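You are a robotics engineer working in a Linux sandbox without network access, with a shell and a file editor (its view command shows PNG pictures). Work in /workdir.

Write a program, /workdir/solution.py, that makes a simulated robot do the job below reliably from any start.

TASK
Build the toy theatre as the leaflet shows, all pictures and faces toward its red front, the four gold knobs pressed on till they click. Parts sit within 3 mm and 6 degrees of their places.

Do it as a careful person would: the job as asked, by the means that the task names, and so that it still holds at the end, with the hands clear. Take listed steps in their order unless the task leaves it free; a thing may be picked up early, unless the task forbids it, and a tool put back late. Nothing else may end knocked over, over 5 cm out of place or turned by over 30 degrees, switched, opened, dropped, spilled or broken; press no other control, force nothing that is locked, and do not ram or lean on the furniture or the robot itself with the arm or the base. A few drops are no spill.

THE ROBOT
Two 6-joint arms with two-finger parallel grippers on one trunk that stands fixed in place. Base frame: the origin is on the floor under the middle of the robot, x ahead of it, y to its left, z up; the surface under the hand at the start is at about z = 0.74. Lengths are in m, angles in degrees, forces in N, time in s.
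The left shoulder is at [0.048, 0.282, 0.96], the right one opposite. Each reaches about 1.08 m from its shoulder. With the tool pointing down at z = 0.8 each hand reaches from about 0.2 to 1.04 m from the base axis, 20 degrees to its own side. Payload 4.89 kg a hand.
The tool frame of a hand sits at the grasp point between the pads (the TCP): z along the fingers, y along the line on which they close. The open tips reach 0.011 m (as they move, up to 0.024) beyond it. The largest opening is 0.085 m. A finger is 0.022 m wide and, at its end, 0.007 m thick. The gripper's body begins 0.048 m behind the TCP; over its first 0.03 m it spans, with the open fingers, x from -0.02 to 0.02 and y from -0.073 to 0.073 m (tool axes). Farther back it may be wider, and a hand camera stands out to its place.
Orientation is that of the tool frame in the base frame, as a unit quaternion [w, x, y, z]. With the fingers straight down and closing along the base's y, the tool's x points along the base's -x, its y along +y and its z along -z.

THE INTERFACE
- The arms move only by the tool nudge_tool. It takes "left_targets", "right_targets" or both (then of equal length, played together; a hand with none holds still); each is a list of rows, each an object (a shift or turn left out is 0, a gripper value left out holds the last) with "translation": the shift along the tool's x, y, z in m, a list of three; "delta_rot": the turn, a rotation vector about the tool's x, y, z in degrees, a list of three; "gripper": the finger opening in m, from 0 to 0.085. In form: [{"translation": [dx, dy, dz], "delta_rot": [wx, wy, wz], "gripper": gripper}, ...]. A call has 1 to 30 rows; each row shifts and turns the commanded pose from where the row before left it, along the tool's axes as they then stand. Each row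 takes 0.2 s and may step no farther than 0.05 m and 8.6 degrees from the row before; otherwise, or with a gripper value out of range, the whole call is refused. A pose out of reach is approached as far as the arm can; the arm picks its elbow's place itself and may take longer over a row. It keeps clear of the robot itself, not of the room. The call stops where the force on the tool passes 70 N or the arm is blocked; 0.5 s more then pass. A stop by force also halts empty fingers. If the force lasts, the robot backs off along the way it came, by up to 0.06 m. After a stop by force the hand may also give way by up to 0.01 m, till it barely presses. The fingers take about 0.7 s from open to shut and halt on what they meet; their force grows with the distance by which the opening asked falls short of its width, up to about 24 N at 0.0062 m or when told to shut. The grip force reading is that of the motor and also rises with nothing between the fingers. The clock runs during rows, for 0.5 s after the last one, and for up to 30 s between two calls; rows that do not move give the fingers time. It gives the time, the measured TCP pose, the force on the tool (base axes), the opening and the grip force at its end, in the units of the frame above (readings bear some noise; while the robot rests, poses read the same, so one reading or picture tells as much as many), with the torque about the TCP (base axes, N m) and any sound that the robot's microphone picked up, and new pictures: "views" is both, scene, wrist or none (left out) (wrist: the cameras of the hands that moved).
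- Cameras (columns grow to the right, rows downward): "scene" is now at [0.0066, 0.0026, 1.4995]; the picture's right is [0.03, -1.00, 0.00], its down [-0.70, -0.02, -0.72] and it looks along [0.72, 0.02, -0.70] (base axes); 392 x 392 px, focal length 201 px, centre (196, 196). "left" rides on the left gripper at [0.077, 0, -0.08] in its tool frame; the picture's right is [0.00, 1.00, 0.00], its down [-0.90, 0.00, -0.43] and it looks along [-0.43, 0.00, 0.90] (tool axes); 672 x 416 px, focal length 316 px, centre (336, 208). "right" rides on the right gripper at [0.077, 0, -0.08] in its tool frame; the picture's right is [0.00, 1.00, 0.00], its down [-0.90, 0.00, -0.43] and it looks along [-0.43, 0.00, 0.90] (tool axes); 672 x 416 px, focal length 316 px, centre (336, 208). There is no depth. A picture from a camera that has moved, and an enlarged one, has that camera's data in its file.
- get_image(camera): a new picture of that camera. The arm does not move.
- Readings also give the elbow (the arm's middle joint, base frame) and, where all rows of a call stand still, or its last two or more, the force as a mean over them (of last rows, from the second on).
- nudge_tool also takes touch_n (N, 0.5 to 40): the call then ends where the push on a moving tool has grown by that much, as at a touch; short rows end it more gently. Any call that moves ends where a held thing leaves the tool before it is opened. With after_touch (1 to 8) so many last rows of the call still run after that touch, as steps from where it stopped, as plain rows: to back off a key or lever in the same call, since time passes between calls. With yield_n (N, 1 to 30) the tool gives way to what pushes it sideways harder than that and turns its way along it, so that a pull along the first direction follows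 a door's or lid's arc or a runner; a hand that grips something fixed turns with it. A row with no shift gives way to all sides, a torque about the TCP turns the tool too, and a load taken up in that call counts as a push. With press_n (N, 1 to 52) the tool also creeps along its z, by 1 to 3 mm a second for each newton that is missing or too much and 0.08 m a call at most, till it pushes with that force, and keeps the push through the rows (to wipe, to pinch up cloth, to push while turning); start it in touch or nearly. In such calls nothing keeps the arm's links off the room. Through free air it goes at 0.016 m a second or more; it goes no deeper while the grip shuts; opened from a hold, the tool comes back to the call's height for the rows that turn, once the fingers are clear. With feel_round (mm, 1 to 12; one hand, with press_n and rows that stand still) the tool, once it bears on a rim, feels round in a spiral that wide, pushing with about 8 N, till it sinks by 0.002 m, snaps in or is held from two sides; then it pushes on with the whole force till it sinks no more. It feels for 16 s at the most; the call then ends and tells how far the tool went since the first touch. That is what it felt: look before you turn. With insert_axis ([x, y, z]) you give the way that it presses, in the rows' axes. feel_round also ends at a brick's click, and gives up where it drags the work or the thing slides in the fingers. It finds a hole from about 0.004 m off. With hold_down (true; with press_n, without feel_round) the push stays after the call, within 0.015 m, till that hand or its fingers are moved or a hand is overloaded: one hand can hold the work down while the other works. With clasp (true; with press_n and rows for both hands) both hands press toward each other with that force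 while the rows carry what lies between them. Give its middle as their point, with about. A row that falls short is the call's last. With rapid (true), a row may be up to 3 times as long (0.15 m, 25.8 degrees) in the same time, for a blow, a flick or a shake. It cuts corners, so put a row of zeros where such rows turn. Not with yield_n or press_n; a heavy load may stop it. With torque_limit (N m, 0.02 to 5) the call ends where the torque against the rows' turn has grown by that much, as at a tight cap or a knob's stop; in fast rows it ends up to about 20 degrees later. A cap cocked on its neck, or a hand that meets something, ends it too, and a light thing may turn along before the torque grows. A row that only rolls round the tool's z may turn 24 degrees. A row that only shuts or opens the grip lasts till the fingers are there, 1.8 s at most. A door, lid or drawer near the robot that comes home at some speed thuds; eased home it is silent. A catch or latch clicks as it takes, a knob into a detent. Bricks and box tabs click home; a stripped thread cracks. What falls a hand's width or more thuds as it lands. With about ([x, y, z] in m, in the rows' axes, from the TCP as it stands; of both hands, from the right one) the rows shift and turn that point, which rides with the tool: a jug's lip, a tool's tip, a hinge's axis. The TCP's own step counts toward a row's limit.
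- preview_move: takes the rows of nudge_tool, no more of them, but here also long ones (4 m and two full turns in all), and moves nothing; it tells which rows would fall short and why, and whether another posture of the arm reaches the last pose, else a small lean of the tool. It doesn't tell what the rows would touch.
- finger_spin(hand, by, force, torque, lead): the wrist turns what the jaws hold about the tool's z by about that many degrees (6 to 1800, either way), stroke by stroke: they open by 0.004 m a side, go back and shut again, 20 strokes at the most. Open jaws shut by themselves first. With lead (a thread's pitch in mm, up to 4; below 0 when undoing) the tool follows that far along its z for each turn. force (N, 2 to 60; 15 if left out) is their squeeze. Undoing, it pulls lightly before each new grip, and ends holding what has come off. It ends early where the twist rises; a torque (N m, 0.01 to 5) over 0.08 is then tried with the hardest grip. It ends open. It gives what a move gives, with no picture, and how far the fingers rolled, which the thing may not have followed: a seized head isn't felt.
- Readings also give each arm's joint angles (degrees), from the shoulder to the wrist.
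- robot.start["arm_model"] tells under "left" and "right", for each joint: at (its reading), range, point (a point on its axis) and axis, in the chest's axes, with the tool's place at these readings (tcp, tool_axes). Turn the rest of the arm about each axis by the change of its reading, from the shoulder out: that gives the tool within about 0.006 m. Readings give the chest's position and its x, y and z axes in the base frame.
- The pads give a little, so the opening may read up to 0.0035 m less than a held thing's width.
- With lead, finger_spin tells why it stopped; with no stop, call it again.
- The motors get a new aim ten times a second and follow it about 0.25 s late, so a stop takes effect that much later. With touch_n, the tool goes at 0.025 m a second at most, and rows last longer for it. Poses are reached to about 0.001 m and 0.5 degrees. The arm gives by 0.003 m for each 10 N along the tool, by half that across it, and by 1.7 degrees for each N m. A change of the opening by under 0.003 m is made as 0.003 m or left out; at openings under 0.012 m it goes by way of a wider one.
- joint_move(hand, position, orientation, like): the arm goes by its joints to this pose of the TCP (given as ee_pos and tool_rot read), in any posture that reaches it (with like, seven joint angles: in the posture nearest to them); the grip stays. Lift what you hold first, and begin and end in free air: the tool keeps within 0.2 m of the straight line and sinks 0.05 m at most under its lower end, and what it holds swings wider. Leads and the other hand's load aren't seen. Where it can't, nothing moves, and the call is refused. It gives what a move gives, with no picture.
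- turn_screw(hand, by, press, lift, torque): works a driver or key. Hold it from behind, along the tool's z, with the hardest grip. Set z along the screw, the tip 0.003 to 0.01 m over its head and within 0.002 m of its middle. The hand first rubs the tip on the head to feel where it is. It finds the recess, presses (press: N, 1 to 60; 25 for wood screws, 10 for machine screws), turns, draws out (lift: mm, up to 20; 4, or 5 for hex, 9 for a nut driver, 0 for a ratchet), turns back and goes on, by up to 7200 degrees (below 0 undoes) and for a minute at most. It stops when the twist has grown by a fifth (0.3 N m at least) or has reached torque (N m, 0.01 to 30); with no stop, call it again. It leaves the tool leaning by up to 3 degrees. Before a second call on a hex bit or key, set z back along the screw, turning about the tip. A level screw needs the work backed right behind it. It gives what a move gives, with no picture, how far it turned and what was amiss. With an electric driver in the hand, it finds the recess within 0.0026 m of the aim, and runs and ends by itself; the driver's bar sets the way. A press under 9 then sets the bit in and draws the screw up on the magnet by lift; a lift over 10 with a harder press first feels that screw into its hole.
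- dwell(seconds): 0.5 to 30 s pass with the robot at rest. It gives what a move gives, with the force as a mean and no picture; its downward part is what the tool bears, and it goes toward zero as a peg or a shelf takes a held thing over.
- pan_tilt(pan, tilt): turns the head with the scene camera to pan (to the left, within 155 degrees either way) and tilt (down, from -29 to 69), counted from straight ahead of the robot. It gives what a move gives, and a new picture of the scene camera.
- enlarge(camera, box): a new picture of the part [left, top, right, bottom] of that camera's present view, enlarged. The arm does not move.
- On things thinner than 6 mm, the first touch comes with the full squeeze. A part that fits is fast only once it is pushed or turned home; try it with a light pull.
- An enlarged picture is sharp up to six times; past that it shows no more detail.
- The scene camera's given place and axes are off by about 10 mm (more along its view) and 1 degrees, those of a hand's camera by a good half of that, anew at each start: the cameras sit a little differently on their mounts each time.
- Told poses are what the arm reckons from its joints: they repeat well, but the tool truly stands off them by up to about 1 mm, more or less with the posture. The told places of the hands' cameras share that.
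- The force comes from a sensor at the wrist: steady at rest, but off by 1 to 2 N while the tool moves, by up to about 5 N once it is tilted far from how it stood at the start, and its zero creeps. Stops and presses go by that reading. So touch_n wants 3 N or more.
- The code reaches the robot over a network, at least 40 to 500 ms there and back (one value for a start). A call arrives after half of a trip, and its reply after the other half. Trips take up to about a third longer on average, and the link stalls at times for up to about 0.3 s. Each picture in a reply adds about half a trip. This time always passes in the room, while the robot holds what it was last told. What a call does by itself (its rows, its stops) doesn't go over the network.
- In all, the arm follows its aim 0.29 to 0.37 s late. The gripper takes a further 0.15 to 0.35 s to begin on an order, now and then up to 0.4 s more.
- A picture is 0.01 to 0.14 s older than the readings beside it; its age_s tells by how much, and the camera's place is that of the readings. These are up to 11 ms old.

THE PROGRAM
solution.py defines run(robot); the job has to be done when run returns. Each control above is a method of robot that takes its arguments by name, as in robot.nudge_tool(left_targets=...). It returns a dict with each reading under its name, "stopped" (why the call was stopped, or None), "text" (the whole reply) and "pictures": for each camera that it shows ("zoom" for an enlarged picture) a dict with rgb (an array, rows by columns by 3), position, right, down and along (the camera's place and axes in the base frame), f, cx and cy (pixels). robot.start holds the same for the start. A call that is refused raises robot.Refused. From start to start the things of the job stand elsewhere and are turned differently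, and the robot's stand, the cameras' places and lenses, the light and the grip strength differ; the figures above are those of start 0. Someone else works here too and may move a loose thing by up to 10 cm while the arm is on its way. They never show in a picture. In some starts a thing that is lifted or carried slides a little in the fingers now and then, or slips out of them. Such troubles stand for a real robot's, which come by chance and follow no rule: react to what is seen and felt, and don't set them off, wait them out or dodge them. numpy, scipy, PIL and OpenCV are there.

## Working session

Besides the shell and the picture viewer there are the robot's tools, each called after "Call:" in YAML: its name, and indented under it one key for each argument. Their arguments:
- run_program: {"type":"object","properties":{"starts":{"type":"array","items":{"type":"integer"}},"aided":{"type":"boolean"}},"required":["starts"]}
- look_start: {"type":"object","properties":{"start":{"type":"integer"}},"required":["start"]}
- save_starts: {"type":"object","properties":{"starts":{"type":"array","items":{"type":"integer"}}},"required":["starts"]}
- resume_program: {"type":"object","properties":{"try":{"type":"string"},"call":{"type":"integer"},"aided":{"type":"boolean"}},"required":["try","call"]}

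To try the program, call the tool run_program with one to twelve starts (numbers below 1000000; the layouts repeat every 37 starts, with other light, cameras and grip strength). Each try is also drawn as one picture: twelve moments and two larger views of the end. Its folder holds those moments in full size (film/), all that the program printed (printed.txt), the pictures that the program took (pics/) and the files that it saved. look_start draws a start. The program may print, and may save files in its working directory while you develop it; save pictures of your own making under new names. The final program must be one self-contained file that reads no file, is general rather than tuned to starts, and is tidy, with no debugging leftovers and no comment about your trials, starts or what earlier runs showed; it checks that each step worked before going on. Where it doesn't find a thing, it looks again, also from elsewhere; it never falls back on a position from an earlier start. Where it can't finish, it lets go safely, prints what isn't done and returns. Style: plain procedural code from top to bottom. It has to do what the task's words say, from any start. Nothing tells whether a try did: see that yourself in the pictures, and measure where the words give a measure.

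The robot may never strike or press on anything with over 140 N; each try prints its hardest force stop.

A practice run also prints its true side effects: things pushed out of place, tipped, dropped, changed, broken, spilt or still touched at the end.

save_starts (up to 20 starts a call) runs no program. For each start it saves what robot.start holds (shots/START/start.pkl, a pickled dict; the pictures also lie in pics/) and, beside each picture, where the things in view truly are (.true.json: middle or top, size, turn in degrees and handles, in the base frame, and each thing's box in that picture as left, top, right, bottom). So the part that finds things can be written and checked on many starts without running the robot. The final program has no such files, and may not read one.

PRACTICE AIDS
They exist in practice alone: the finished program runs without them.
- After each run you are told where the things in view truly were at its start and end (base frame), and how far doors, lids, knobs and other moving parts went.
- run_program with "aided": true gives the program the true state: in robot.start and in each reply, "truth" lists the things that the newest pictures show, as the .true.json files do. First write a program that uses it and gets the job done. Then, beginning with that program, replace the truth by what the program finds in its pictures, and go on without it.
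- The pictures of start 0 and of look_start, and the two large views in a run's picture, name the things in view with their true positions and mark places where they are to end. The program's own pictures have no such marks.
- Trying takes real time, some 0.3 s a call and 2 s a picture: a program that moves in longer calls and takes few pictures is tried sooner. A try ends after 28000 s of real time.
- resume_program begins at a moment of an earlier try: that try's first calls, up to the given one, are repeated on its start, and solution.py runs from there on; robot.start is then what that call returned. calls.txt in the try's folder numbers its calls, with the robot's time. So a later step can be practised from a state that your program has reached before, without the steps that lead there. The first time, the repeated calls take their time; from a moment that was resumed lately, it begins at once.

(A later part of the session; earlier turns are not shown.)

```bash
cd /workdir; cat src/a_shapes.py src/b_arm.py
```

```text
"""Builds the toy theatre of the leaflet with two arms and their hand cameras.

Every thing on the table is a set of convex solids with a pose. The same solids are used to find
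the thing in pictures, to keep the hands clear of it and to check where it came to sit.
Shapes are given in mm, everything else is in m and degrees. A thing's x runs to the right as seen
from its front, its y to the back, its z up from its foot.
"""
import itertools
import math

import cv2
import numpy as np
from scipy import ndimage
from scipy.spatial import ConvexHull, cKDTree
from scipy.spatial.transform import Rotation

TABLE = 0.740
GREY, WOOD, RED, PINK, PURPLE, BLUE, GREEN, DARK = range(8)

CELL = 0.003
PLAN = np.stack(np.meshgrid(np.arange(0.2, 1.25, CELL), np.arange(-0.7, 0.7, CELL), indexing="ij"), -1)

things = {}
lost = {}
hands = {"left": {"side": 1}, "right": {"side": -1}}
link = {}
chance = np.random.default_rng(1)


# ---------------------------------------------------------------- poses

def shift(x=0.0, y=0.0, z=0.0):
    pose = np.eye(4)
    pose[:3, 3] = x, y, z
    return pose


def turn(x=0.0, y=0.0, z=0.0):
    pose = np.eye(4)
    pose[:3, :3] = cv2.Rodrigues(np.radians([x, y, z], dtype=float))[0]
    return pose


def mm(x=0.0, y=0.0, z=0.0):
    return shift(x / 1000, y / 1000, z / 1000)


def inverse(pose):
    return np.linalg.inv(pose)


def carry(pose, points):
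    return points @ pose[:3, :3].T + pose[:3, 3]


def rotation_of(pose):
    return Rotation.from_matrix(pose[:3, :3]).as_rotvec(degrees=True)


def heading(pose):
    return math.degrees(math.atan2(pose[1, 0], pose[0, 0]))


def tilt(pose):
    return math.degrees(math.acos(min(1.0, max(-1.0, pose[2, 2]))))


def wrap(degrees):
    return (degrees + 180) % 360 - 180


def length(vectors):
    return np.linalg.norm(vectors, axis=-1)


UP, DOWN = np.array([0, 0, 1.0]), turn(y=180)


# ---------------------------------------------------------------- shapes

def solid(corners, colour, front=None):
    """A convex solid: corners, face planes, face colours, and edges with their two faces."""
    corners = np.array(corners, float) / 1000
    hull = ConvexHull(corners)
    planes, face = np.unique(hull.equations.round(6) + 0.0, axis=0, return_inverse=True)
    face = face.ravel()
    edges = [(*np.delete(hull.simplices[i], k), face[i], face[j])
             for i, around in enumerate(hull.neighbors) for k, j in enumerate(around) if face[i] < face[j]]
    colours = np.where(planes[:, 1] < -0.99, colour if front is None else front, colour)
    middle = (corners.min(0) + corners.max(0)) / 2
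    return {"corners": corners, "planes": planes, "colours": colours, "edges": np.array(edges),
            "triangles": corners[hull.simplices], "middle": middle, "radius": length(corners - middle).max()}


def box(x, y, z, colour, front=None):
    return solid(list(itertools.product(x, y, z)), colour, front)


def lathe(profile, colour, x=0, y=0, sides=24):
    angles = np.arange(sides) * 2 * np.pi / sides
    return solid([(x + r * np.cos(a), y + r * np.sin(a), z) for r, z in profile for a in angles], colour)


def flat(outline, front):
    return solid([(side * x, y, z) for x, z in outline for side in (-1, 1) for y in (-2, 2)], WOOD, front)


def arc(wide, high, z, first=0, last=90, steps=7):
    angles = np.radians(np.linspace(first, last, steps))
    return list(zip(wide * np.cos(angles), z + high * np.sin(angles)))


def tab(half, top=14):
    return flat([(half - 1.5, 0), (half, 1.5), (half, top)], WOOD)


def paint(outline, colour, x=0):
    """A patch of a flat's picture."""
    return solid([(x + side * u, y, z) for u, z in outline for side in (-1, 1) for y in (-2.05, -2)], colour)


def dot(x, z, radius, colour):
    return paint(arc(radius, radius, z, -90, 90), colour, x)


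def doll(colour, *headwear):
    return [lathe([(11, 0), (12, 1), (12, 14), (9.3, 29), (6, 33)], colour),
            lathe(arc(9.3, 9.3, 41, -65, 75, 6), WOOD, sides=16), *headwear]


def bar():
    return [box((-127, 127), (-11, 11), (0, 10), BLUE),
            *[lathe([(3.5, -0.05), (3.5, 10.05)], DARK, x, sides=12) for x in (-115, 115)]]


def printed(across, up, colour):
    """A patch on the leaflet's sloping face."""
    return solid([(x, u * 150 / 304.5, u * 265 / 304.5 + z) for x in across for u in up for z in (0, 0.2)], colour)


def shape(solids, spacing=0.004):
    """A thing's solids, the most telling one first, with a cloud of points over their surface."""
    cloud = []
    for a, b, c in np.concatenate([s["triangles"] for s in solids]):
        steps = int(max(length(b - a), length(c - a), length(c - b)) / spacing * 1.5) + 1
        u, v = np.array([(i, j) for i in range(steps + 1) for j in range(steps + 1 - i)]).T / steps
        cloud.append(a + u[:, None] * (b - a) + v[:, None] * (c - a))
    corners = np.concatenate([s["corners"] for s in solids])
    cloud = np.concatenate([corners, *cloud])
    cloud = cloud[np.unique((cloud / spacing).round(), axis=0, return_index=True)[1]]
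    middle = (corners.min(0) + corners.max(0)) / 2
    return {"solids": solids, "cloud": cloud, "corners": corners, "middle": middle,
            "radius": length(corners - middle).max()}


STAGE_TOP, RACK_TOP, SOCKET, PEG = 26, 17, 14, 10
SLOTS = {"backdrop": (0, 64, 75), "hill": (0, 34, 60), "fir": (-66, 7, 13), "apple tree": (66, 7, 13),
         "toadstool": (58, -24, 9), "left curtain": (-83, -62, 17), "right curtain": (83, -62, 17)}
PEGS = {"green doll": (18, -52), "wizard": (-4, -2), "queen": (-40, -35)}
HOLES = {"back left": (-115, 65), "back right": (115, 65), "front left": (-115, -65), "front right": (115, -65)}
IN_RACK = {"left rack": {"toadstool": (0, -105), "hill": (0, -40), "fir": (-50, 30), "apple tree": (50, 30),
                         "backdrop": (0, 105)},
           "right rack": {"curtain 1": (-50, 40), "curtain 2": (50, 40), "post 1": (-75, -40),
                          "post 2": (-25, -40), "post 3": (25, -40), "post 4": (75, -40)}}
KNOBS = ["knob 1", "knob 2", "knob 3", "knob 4"]
PARTS = ["gable", "back bar", *IN_RACK["left rack"], *IN_RACK["right rack"], *PEGS, *KNOBS]
INLAY = (STAGE_TOP, STAGE_TOP + 0.05)


def rack(deep, places):
    """A rack's board; its slots have no edges to look for, since its parts hide them at first."""
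    slots = [lathe([(7.5, RACK_TOP), (7.5, RACK_TOP + 0.05)], DARK, x, y, 12) if "post" in part else
             box(x + np.array([-1, 1]) * SLOTS.get(part, SLOTS["left curtain"])[2], (y - 2.3, y + 2.3),
                 (RACK_TOP, RACK_TOP + 0.05), DARK) for part, (x, y) in places.items()]
    return shape([box((-105, 105), (-deep, deep), (0, RACK_TOP), WOOD),
                  *[{**slot, "edges": slot["edges"][:0]} for slot in slots]])


SHAPES = {
    "stage": shape([box((-130, 130), (-73, 80), (0, STAGE_TOP), WOOD),
                    box((-130, 130), (-80, -73), (0, STAGE_TOP), RED),
                    *[box((x - half - 0.2, x + half + 0.2), (y - 2, y + 2), INLAY, DARK)
                      for x, y, half in SLOTS.values()],
                    *[lathe([(6.8, z) for z in INLAY], DARK, x, y, 20) for x, y in HOLES.values()],
                    *[lathe([(2.6, STAGE_TOP), (2.6, STAGE_TOP + PEG)], WOOD, x, y, 12)
                      for x, y in PEGS.values()]]),
    "left rack": rack(125, IN_RACK["left rack"]),
    "right rack": rack(62.5, IN_RACK["right rack"]),
    "leaflet": shape([printed((66, 181), (20, 70), WOOD), printed((66, 181), (9, 20), BLUE),
                      printed((66, 181), (70, 81), BLUE),
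                      solid([(x, y, z) for x in (-210, 210) for y, z in ((0, 0), (150, 265), (195, 0))], GREY)], 0.01),
    "other work": shape([box((-1600, -1120), (0, 400), (0, 30), GREY),
                         box((-1600, -1230), (400, 650), (0, 270), GREY)], 0.03),
    "green doll": shape(doll(GREEN, lathe(arc(9.8, 9.8, 42.5, 10, 80, 4), WOOD, sides=16))),
    "wizard": shape(doll(PURPLE, lathe([(10.5, 45.5), (10.5, 47)], PURPLE),
                         lathe([(7.5, 47), (0.5, 64)], PURPLE, sides=16))),
    "queen": shape(doll(PINK, lathe([(7.5, 47), (8.5, 55)], WOOD, sides=16))),
    "toadstool": shape([flat(arc(19, 20, 35), RED), tab(9, 35), paint([(9, 14), (9, 35)], GREY)]),
    "hill": shape([flat([(95, 14), *arc(95, 28, 26, steps=9)], GREEN), tab(60),
                   solid([(x, y, z) for x, z in ((-20, 14), (16, 14), (0.5, 53.8), (-9.5, 53.8))
                          for y in (-2.05, -2)], WOOD),
                   *[dot(x, z, 3.3, DARK)
                     for x, z in ((-70, 26), (-50, 36), (-35, 23), (35, 34), (52, 23), (72, 30))]]),
    "fir": shape([flat([(21.6, 54), (11.2, 81)], GREEN), flat([(28, 26), (17.6, 54)], GREEN),
                  flat([(15.2, 81), (2, 110)], GREEN), tab(13, 26), paint([(13, 14), (13, 26)], DARK)]),
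    "apple tree": shape([flat(arc(28, 35, 73, -90, 90, 13), GREEN), tab(13, 45), paint([(13, 14), (13, 38)], DARK)]),
    "curtain": shape([flat([(20, 14), (20, 132)], RED), tab(17),
                      *[paint([(20, low), (20, high)], WOOD) for low, high in ((14, 20), (52.5, 59.2))]]),
    "backdrop": shape([flat([(95, 14), (95, 124)], BLUE), tab(75), paint([(19, 14), (19, 76)], GREY, -5),
                       *[paint([(8, 14), (8, 86)], GREY, x) for x in (-32, 22)], dot(55, 97, 15, WOOD),
                       *[paint([(11, 86), (0, 104)], RED, x) for x in (-32, 22)]]),
    "post": shape([lathe([(6, 0), (7, 1), (7, 145)], GREY), lathe([(3, 145), (3, 161.5), (2, 163)], WOOD, sides=16)]),
    "back bar": shape(bar()),
    "gable": shape([*bar(), flat(arc(88, 42, 10, steps=9), WOOD), paint(arc(79, 32, 13.5, steps=9), BLUE)]),
    "knob": shape([lathe([(8, 0), (9, 1), (9, 12), (6.5, 17.5), (2, 20)], WOOD)]),
}


def kind_of(name):
    return name.rstrip("1234 ")


def shape_of(name):
    return SHAPES[kind_of(name)]


def pose_of(name):
    return things[name]["pose"]


def middle_of(name):
    return carry(pose_of(name), shape_of(name)["middle"])


def top_of(name):
    return carry(pose_of(name), shape_of(name)["corners"])[:, 2].max()


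def cloud_of(name, pose=None):
    return carry(pose_of(name) if pose is None else pose, shape_of(name)["cloud"])


def on_table(places, margin=0.0):
    across, deep = np.moveaxis((places - link["table"][:2, 3]) @ link["table"][:2, :2], -1, 0)
    return (across < -margin) & (across > margin - 1.12) & (deep > margin) & (deep < 0.7 - margin)


def on_the_table(name):
    return name in PARTS and not things[name].get("on")


def riders(name):
    """The thing and all that sits in or on it."""
    return [name, *[rider for other in things if things[other].get("on") == name for rider in riders(other)]]


def relocate(name, pose):
    change = pose @ inverse(pose_of(name))
    for rider in riders(name):
        things[rider]["pose"] = change @ pose_of(rider)


def imagine(name, pose, question):
    """The answer to a question about a thing, if it were at that pose."""
    real = pose_of(name)
    relocate(name, pose)
    try:
        return question(name)
    finally:
        relocate(name, real)


# ---------------------------------------------------------------- the arms and what they may touch

TRAVEL_GAP, WIDE_GAP = 0.012, 0.022
TRAVEL_FLOOR, CARRY_FLOOR = TABLE + 0.08, TABLE + 0.03
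MOVED_BY = 0.1
gripper_shapes = {}


def fingertip(opening):
    """How far the tips reach beyond the TCP, from the finger's linkage."""
    return (math.sqrt(57.5 ** 2 - (opening * 500 - 5.5) ** 2) - 33) / 1000


def gripper(opening):
    width = round(opening * 1000)
    if width not in gripper_shapes:
        y, tip, shut = width / 2, fingertip(width / 1000) * 1000, 1 - width / 85
        solids = [box((-20, 20), (-42, 42), (-104, -48), DARK), lathe([(39, -242), (39, -100)], DARK, sides=12),
                  box((-56, -36), (-18, 18), (-122, -83), DARK), box((36, 108), (-25, 25), (-128, -72), DARK)]
        knuckle = [(y + 1, tip - 39), (y + 13, tip - 41), (y + 31, tip - 47), (68 - 6 * shut, 24 * shut - 88),
                   (40, -100), (8, -78)]
        for side, x in itertools.product((-1, 1), [(-1, 1)]):
            solids += [solid([(i * a, side * b, tip - c) for i in x for a, c in ((8, 0), (11, 3), (11, 38))
                              for b in (y, y + 7.5)], DARK),
                       box((-8, 8), (side * (y + 7), side * (y + 13)), (tip - 42, tip - 6), DARK),
                       solid([(i * 14, side * b, c) for i in x for b, c in knuckle], DARK),
                       solid([(i * 19.5, side * (b + j), c) for i in x for j in (-6, 6)
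                              for b, c in ((y + 7.7, tip - 39), (13, -80))], DARK)]
        corners = np.concatenate([s["corners"] for s in solids])
        gripper_shapes[width] = {"solids": solids, "corners": corners, "middle": np.array([0, 0, -0.1]), "radius": 0.17}
    return gripper_shapes[width]


def shoulder(hand):
    return np.array([0.06, 0.42 * hands[hand]["side"], 0.96])


def posture(hand, tool):
    """Reach to spare (below 0: not reached), the tool's roll counted through, and balls round the links."""
    side, axis = hands[hand]["side"], tool[:3, 2]
    wrist = tool[:3, 3] - 0.242 * axis - shoulder(hand)
    out = math.hypot(wrist[0], wrist[1])
    if out < 0.2:
        return out - 0.21, 0.0, None
    swing = math.atan2(wrist[1], wrist[0]) + side * math.asin(0.134 / out)
    ahead, left = np.array([math.cos(swing), math.sin(swing), 0]), np.array([-math.sin(swing), math.cos(swing), 0])
    pitch = math.atan2(-axis @ ahead, -axis[2])
    last = ahead * math.cos(pitch) - np.array([0, 0, math.sin(pitch)])
    bend = wrist - 0.1 * last
    u, v = bend @ ahead, bend[2]
    span = math.hypot(u, v)
    roll = math.degrees(math.atan2(tool[:3, 1] @ -last, tool[:3, 0] @ -last))
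    if not 0.25 < span < 0.817 or abs(axis @ left) > 0.94 or abs(roll) > 170 or math.degrees(pitch) > 60:
        return min(0.817 - span, -0.001), math.degrees(swing) + roll, None
    raised = math.atan2(v, u) + math.acos((span ** 2 + 0.425 ** 2 - 0.392 ** 2) / (2 * span * 0.425))
    elbow = 0.425 * (ahead * math.cos(raised) + np.array([0, 0, math.sin(raised)]))
    forearm = u * ahead + np.array([0, 0, v])
    balls = [(wrist, 0.06), (bend, 0.06), (forearm, 0.06), ((bend + forearm) / 2, 0.05), (elbow, 0.06)]
    balls += [(elbow + k * (forearm - elbow), 0.045) for k in (0.2, 0.4, 0.6, 0.8)]
    balls += [(wrist + k * axis, 0.045) for k in (0.06, 0.12)]
    return 0.817 - span, math.degrees(swing) + roll, np.array([(*(c + shoulder(hand)), r) for c, r in balls])


def reaches(hand, tool, spare=0.006):
    return posture(hand, tool)[0] >= spare


def drawn_in(hand, tool, most=0.2):
    """The same pose, drawn toward the shoulder as far as it takes to reach it."""
    way = shoulder(hand) - tool[:3, 3]
    for distance in np.arange(0, most, 0.01):
        nearer = shift(*way[:2] / length(way[:2]) * distance) @ tool
        if reaches(hand, nearer, 0.012):
            return nearer
    return tool


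def other(hand):
    return "left" if hand == "right" else "right"
< truncated lines 352-385 >
...s shape and pose in the tool) to anything."""
    balls = posture(hand, tool)[2]
    if balls is None:
        return -1.0
    bodies = [(gripper(opening), tool)] + ([(load[0], tool @ load[1])] if load else [])
    corners = np.concatenate([carry(pose, form["corners"]) for form, pose in bodies])
    gaps = [corners[:, 2].min() - floor, (balls[:, 2] - balls[:, 3]).min() - TABLE - 0.01]
    for wall in link["walls"]:
        gaps += [(corners @ wall[:3]).min() + wall[3], (balls[:, :3] @ wall[:3] - balls[:, 3]).min() + wall[3]]
    own = np.concatenate([balls, [(*carry(tool, np.array([0.02, 0, -0.06])), 0.1)]])
    gaps.append((length(own[:, None, :3] - around["arm"][:, :3]) - own[:, 3:] - around["arm"][:, 3]).min() - 0.02)
    high = around["points"][around["points"][:, 2] > (balls[:, 2] - balls[:, 3]).min() - 0.04]
    if len(high):
        gaps.append((length(high[:, None] - balls[:, :3]) - balls[:, 3]).min())
    if load:
        gaps.append(gap(*bodies[1], around["arm"][:, :3]) if min(gaps) > 0 else -1.0)
    if min(gaps) > 0:
        gaps += [gap(form, pose, around["points"]) for form, pose in bodies]
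    return min(gaps)


def holder():
    return next((hand for hand in hands if hands[hand]["load"]), None)


def free_hands():
    return [hand for hand in hands if not hands[hand]["load"]]


def load_of(hand):
    name = hands[hand].get("load")
    return (shape_of(name), hands[hand]["hold"]) if name else None


def lowest(tool, opening, load=None):
    low = carry(tool, gripper(opening)["corners"])[:, 2].min()
    return min(low, carry(tool @ load[1], load[0]["corners"])[:, 2].min()) if load else low


# ---------------------------------------------------------------- moving

def note(reply):
    """Takes over the readings of a reply; what a hand holds goes with it."""
    for hand, state in hands.items():
        w, x, y, z = reply[hand + "_tool_rot"]
        state["tool"] = shift(*reply[hand + "_ee_pos"])
        state["tool"][:3, :3] = Rotation.from_quat([x, y, z, w]).as_matrix()
        state["opening"] = min(max(reply[hand + "_gripper_width"], 0.0), 0.085)
        state["force"] = np.array(reply[hand + "_contact_force"])
        if state.get("load"):
            relocate(state["load"], state["tool"] @ state["hold"])
    return reply


def send(hand, rows, **options):
    """Runs rows on one hand and tells why they were stopped, if they were."""
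    for first in range(0, len(rows), 30):
        reply = note(link["robot"].nudge_tool(**{hand + "_targets": rows[first:first + 30]}, **options))
        link["heard"] += "".join(line for line in reply["text"].splitlines() if "heard" in line)
        if "left the tool" in (reply["stopped"] or ""):
            raise RuntimeError(f"the {hand} hand lost what it held")
        if reply["stopped"]:
            return reply["stopped"]
    return None


def rows_along(poses):
    steps = [inverse(a) @ b for a, b in zip(poses, poses[1:])]
    return [{"translation": step[:3, 3].tolist(), "delta_rot": rotation_of(step).tolist()} for step in steps]


def coordinates(hand, tool):
    """Place, lean and roll: moving straight in these never turns the wrist through its stop."""
    axis = tool[:3, 2]
    lean = np.array([axis[1], -axis[0]])
    lean *= math.degrees(math.acos(min(1.0, -axis[2]))) / max(length(lean), 1e-9)
    roll, counted = heading(inverse(turn(*lean)) @ tool @ DOWN), posture(hand, tool)[1]
    return np.array([*tool[:3, 3], *lean, counted + wrap(roll - counted)])


def tool_at(c):
    return shift(*c[:3]) @ turn(*c[3:5]) @ turn(z=c[5]) @ DOWN


def between(a, b, step, degrees):
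    count = int(max(length(b[:3] - a[:3]) / step, (length(b[3:5] - a[3:5]) + abs(b[5] - a[5])) / degrees)) + 1
    return [tool_at(a + (b - a) * k / count) for k in range(1, count + 1)]


def glide(hand, *stops, step=0.04, **options):
    """Moves straight from stop to stop, resting briefly at each corner."""
    here, rows = hands[hand]["tool"], []
    for stop in stops:
        rows += [{}] * (2 if rows else 0)
        rows += rows_along([here, *between(coordinates(hand, here), coordinates(hand, stop), step, 8)])
        here = stop
    return send(hand, rows, **options)


def routes(hand, goal, attempts):
    """Lists of stops that lead to the goal clear of everything, low and roomy ones first."""
    start, opening, load, around = hands[hand]["tool"], hands[hand]["opening"], load_of(hand), obstacles(hand)
    rooms = [clearance(hand, pose, opening, around, load) for pose in (start, goal)]
    if not reaches(hand, goal, 0.003) or rooms[1] < 0.001:
        return
    room = min(TRAVEL_GAP, *rooms) - 0.002
    floor = min(TRAVEL_FLOOR, *[lowest(pose, opening, load) for pose in (start, goal)]) - 0.002

    def free(pose, wanted):
        afar = min(length(pose[:2, 3] - end[:2, 3]) for end in (start, goal)) > 0.05
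        return (lowest(pose, opening, load) > (TRAVEL_FLOOR - 0.002 if afar else floor)
                and clearance(hand, pose, opening, around, load) > (wanted - 0.002 if afar else room))

    heights = sorted(itertools.product(np.arange(8) * 0.025, (WIDE_GAP, TRAVEL_GAP)), key=lambda h: h[0] - 6 * h[1])
    for attempt in range(attempts):
        higher, wanted = heights[(attempt - 1) % 16] if attempt else (0, WIDE_GAP)
        top = max(start[2, 3], goal[2, 3]) + higher
        stops = [shift(*chance.normal(0, 0.06 * (attempt > 16), 2), top - end[2, 3]) @ end for end in (start, goal)]
        stops = [*([drawn_in(hand, stop) for stop in stops] if attempt else []), goal]
        stops = [b for a, b in zip([start, *stops], stops) if b is goal or np.abs(a - b).max() > 0.002]
        ends = [coordinates(hand, pose) for pose in (start, *stops)]
        if all(reaches(hand, stop, 0.003) for stop in stops) and all(
                free(pose, wanted) for a, b in zip(ends, ends[1:]) for pose in between(a, b, 0.015, 7)):
            yield stops


def peril(places):
    """How bad a fall from each place would be: off the table, out of reach, into the theatre, or just from high up."""
    height = np.maximum(places[..., 2] - TABLE, 0)
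    spare = 1.05 - np.minimum(*[length(places[..., :2] - shoulder(hand)[:2]) for hand in hands])
    inside = np.maximum(np.minimum(carry(inverse(link["table"]), places)[..., 1], spare), 0)
    beside = length(np.maximum(np.abs(carry(inverse(pose_of("stage")), places)[..., :2]) - (0.13, 0.08), 0))
    scatter = 0.03 + 0.4 * height
    return np.exp(-inside / scatter) + 0.25 * np.exp(-beside / scatter) + 0.5 * height + 0.02


def carrying_routes(hand, goal):
    """Ways for a load by one turning point, clear of everything; the lowest and farthest from edges come first."""
    start, opening, load, around = hands[hand]["tool"], hands[hand]["opening"], load_of(hand), obstacles(hand)
    ends = [(coordinates(hand, pose), clearance(hand, pose, opening, around, load), lowest(pose, opening, load))
            for pose in (start, goal)]
    loose = [(middle_of(name)[:2], shape_of(name)["radius"] + load[0]["radius"] + MOVED_BY, top_of(name) + TRAVEL_GAP)
             for name in things if on_the_table(name) and name != hands[hand]["load"]]

    def free(pose):
        gone = [(length(pose[:2, 3] - end[:2]), room, low) for end, room, low in ends]
        floor = max([CARRY_FLOOR, *[top for place, far, top in loose if length(pose[:2, 3] - place) < far]])
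        floor = min([floor, *[low for far, _, low in gone if far < 0.05]])
        return (lowest(pose, opening, load) > floor - 0.002 and clearance(hand, pose, opening, around, load)
                > max(min(WIDE_GAP, *[room + 0.4 * far for far, room, _ in gone]) - 0.003, 0.001))

    a, b = (np.array([*end, *carry(pose @ load[1], load[0]["middle"])[:2] - end[:2], low - end[2]])
            for pose, (end, _, low) in zip((start, goal), ends))
    places = [a[:2], b[:2], *PLAN[::15, ::15][on_table(PLAN[::15, ::15], 0.03)]]
    ups = (0, 0.012, 0.025, 0.045, 0.07, 0.1, 0.135, 0.175)
    picks = np.array([(*place, a[2] + first, b[2] + last, *way[3:]) for place in places for way in (a, b)
                      for first in ups for last in ups if length(place - a[:2]) + length(place - b[:2]) < 1])
    ways = np.tile([a, a, a, b, b, b], (len(picks), 1, 1))
    ways[:, 2:4, :2], ways[:, 2:4, 3:] = picks[:, None, :2], picks[:, None, 4:]
    ways[:, 1:3, 2], ways[:, 3:5, 2] = picks[:, 2:3], picks[:, 3:4]
    legs, feet = np.diff(ways, axis=1), ways[..., :3] + ways[..., 6:]
    rows = np.maximum(length(legs[..., :3]) / 0.04, (length(legs[..., 3:5]) + np.abs(legs[..., 5])) / 8)
    perils = sum(peril(feet[:, :-1] + k * np.diff(feet, axis=1)) for k in (0.125, 0.375, 0.625, 0.875))
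    checked = {}
    for k in np.argsort((perils * (rows + 2 * (rows > 0.01))).sum(1)) if min(end[1] for end in ends) > 0.001 else ():
        keys = {leg: ways[k, leg:leg + 2].tobytes() for leg in (0, 4, 1, 3, 2) if rows[k, leg] > 0.01}
        for leg, key in keys.items() if all(checked.get(key, True) for key in keys.values()) else ():
            if key not in checked:
                checked[key] = all(map(free, chance.permutation(between(*ways[k, leg:leg + 2, :6], 0.015, 7))))
            if not checked[key]:
                break
        if keys and all(checked.get(key) for key in keys.values()):
            yield [tool_at(ways[k, leg + 1]) for leg in sorted(keys)]
        if len(checked) > 2500:
            return


def joints_allow(hand, stops):
    """Asks the robot whether its arm can follow that way."""
    ends = [coordinates(hand, pose) for pose in (hands[hand]["tool"], *stops)]
    poses = [hands[hand]["tool"], *[pose for a, b in zip(ends, ends[1:]) for pose in between(a, b, 0.12, 35)]]
    return "would fall short" not in link["robot"].preview_move(**{hand + "_targets": rows_along(poses)[:30]})["text"]


def go(hand, goal, attempts=17):
    """Goes to the goal if there is a free way; tells whether there was."""
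    ways = itertools.chain(itertools.islice(carrying_routes(hand, goal), 3) if hands[hand]["load"] else (),
                           itertools.islice(routes(hand, goal, attempts), 4))
    stops = next((way for way in ways if joints_allow(hand, way)), None)
    if stops is None:
        return False
    stopped = glide(hand, *stops)
    if not stopped and 0.004 < length(hands[hand]["tool"][:3, 3] - goal[:3, 3]) < 0.025:
        stopped = glide(hand, goal, step=0.01)
    if stopped or length(hands[hand]["tool"][:3, 3] - goal[:3, 3]) > 0.008:
        raise RuntimeError(stopped or f"the {hand} hand fell short")
    return True


def parking(hand):
    """Where a hand waits; with a load it waits over the table."""
    ahead = max(link["table"][0, 3] + 0.17, 0.45) if hands[hand]["load"] else 0.45
    return shift(ahead, 0.56 if hand == "left" else -0.36, 1.10) @ DOWN


def parked(hand):
    return length(hands[hand]["tool"][:3, 3] - parking(hand)[:3, 3]) < 0.01


def park(hand):
    if not parked(hand):
        travel(hand, parking(hand))


def travel(hand, goal):
    """Goes to the goal on a free way; the other hand makes way if it has to."""
    idle = other(hand)
    if go(hand, goal):
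        return
    for place in (parking(idle), shift(0.3, 0, 0.1) @ parking(idle), parking(idle)):
        if length((hands[idle]["tool"] - place)[:3, 3]) > 0.01:
            go(idle, place, 150)
        if go(hand, goal, 150):
            return
    raise RuntimeError(f"no free way for the {hand} hand")


def slide(hand, way, step=0.002, **options):
    """Shifts the tool in the base's axes, by whole millimetres as the arm does."""
    count = math.ceil(length(np.array(way)) / step - 0.01)
    steps = np.diff(np.outer(np.arange(count + 1) / max(count, 1), way).round(3), axis=0)
    return send(hand, [{"translation": (s @ hands[hand]["tool"][:3, :3]).tolist()} for s in steps], **options)


def rise(hand, height):
    """Draws the tool up, as far as the arm reaches; a pressed arm first unbends."""
    goal = hands[hand]["tool"][2, 3] + height
    for _ in range(3):
        tool = hands[hand]["tool"]
        ways = [up for up in np.arange(goal - tool[2, 3], 0.002, -0.004) if reaches(hand, above(tool, up), 0.002)]
        if ways and slide(hand, way_up(tool) * ways[0], 0.006):
            raise RuntimeError(f"the {hand} hand was stopped on its way up")


def touch_down(hand, depth, force=4, up=UP):
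    """Lowers the tool until it feels something twice at one height; tells whether it did within that depth."""
    goal, felt = hands[hand]["tool"][2, 3] - depth, math.inf
    while slide(hand, up * (goal - hands[hand]["tool"][2, 3]), 0.002, touch_n=force):
        height = hands[hand]["tool"][2, 3]
        if felt - height < 0.0015 or height < goal + 0.006:
            return True
        felt = height
        slide(hand, up * 0.002)
    return False


def way_up(tool):
    """The steepest way up on which a thing between the fingers stays between them, per metre of height."""
    way = UP - tool[:3, 1] * tool[2, 1] * (abs(tool[2, 1]) > 0.1)
    return way / way[2]


def above(tool, height):
    return shift(*way_up(tool) * height) @ tool


def play(hand):
    """How far the load could slide down before it is out of the fingers."""
    return top_of(hands[hand]["load"]) - lowest(hands[hand]["tool"], hands[hand]["opening"])


def hover(hand, tool):
    """A pose over this one at which even a load that has slid far touches nothing, as far as the arm reaches."""
    ups = np.arange(min(play(hand) - 0.022, 0.028), 0.005, -0.005)
    return next((pose for up in ups if reaches(hand, pose := shift(z=up) @ tool)), tool)


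def come_down(hand, tool):
    """Lines the tool up over a pose and lowers it there, feeling for anything in the way."""
    settle(hand, above(tool, hands[hand]["tool"][2, 3] - tool[2, 3]))
    if touch_down(hand, hands[hand]["tool"][2, 3] - tool[2, 3], 6, way_up(tool)):
        raise RuntimeError(f"the {hand} hand met something on its way down")


def settle(hand, tool, point=np.zeros(3)):
    """A short move that brings a point (in the tool's axes) as near to its place as the arm can."""
    change = inverse(hands[hand]["tool"]) @ tool
    if length(rotation_of(change)) > 0.4:
        glide(hand, tool, step=0.008)
    for _ in range(2):
        miss = carry(tool, point) - carry(hands[hand]["tool"], point)
        slide(hand, miss.round(3) * (np.abs(miss) > 0.00055), 0.008)
    if length(miss) > 0.006:
        raise RuntimeError(f"the {hand} hand does not get to its place")


def fingers(hand, opening):
    if opening == 0 or abs(opening - hands[hand]["opening"]) > 0.002:
        send(hand, [{"gripper": opening}])


def view_from(target, distance, bearing, slant):
    """The tool pose whose camera sees the target, clear of the fingers, along that bearing and slant."""
    tool = turn(z=bearing) @ turn(y=17 - slant) @ DOWN
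    sight = tool[:3, :3] @ np.array([-math.sin(math.radians(17)), 0, math.cos(math.radians(17))])
    return shift(*(target - distance * sight - tool[:3, :3] @ np.array([0.077, 0, -0.08]))) @ tool
```

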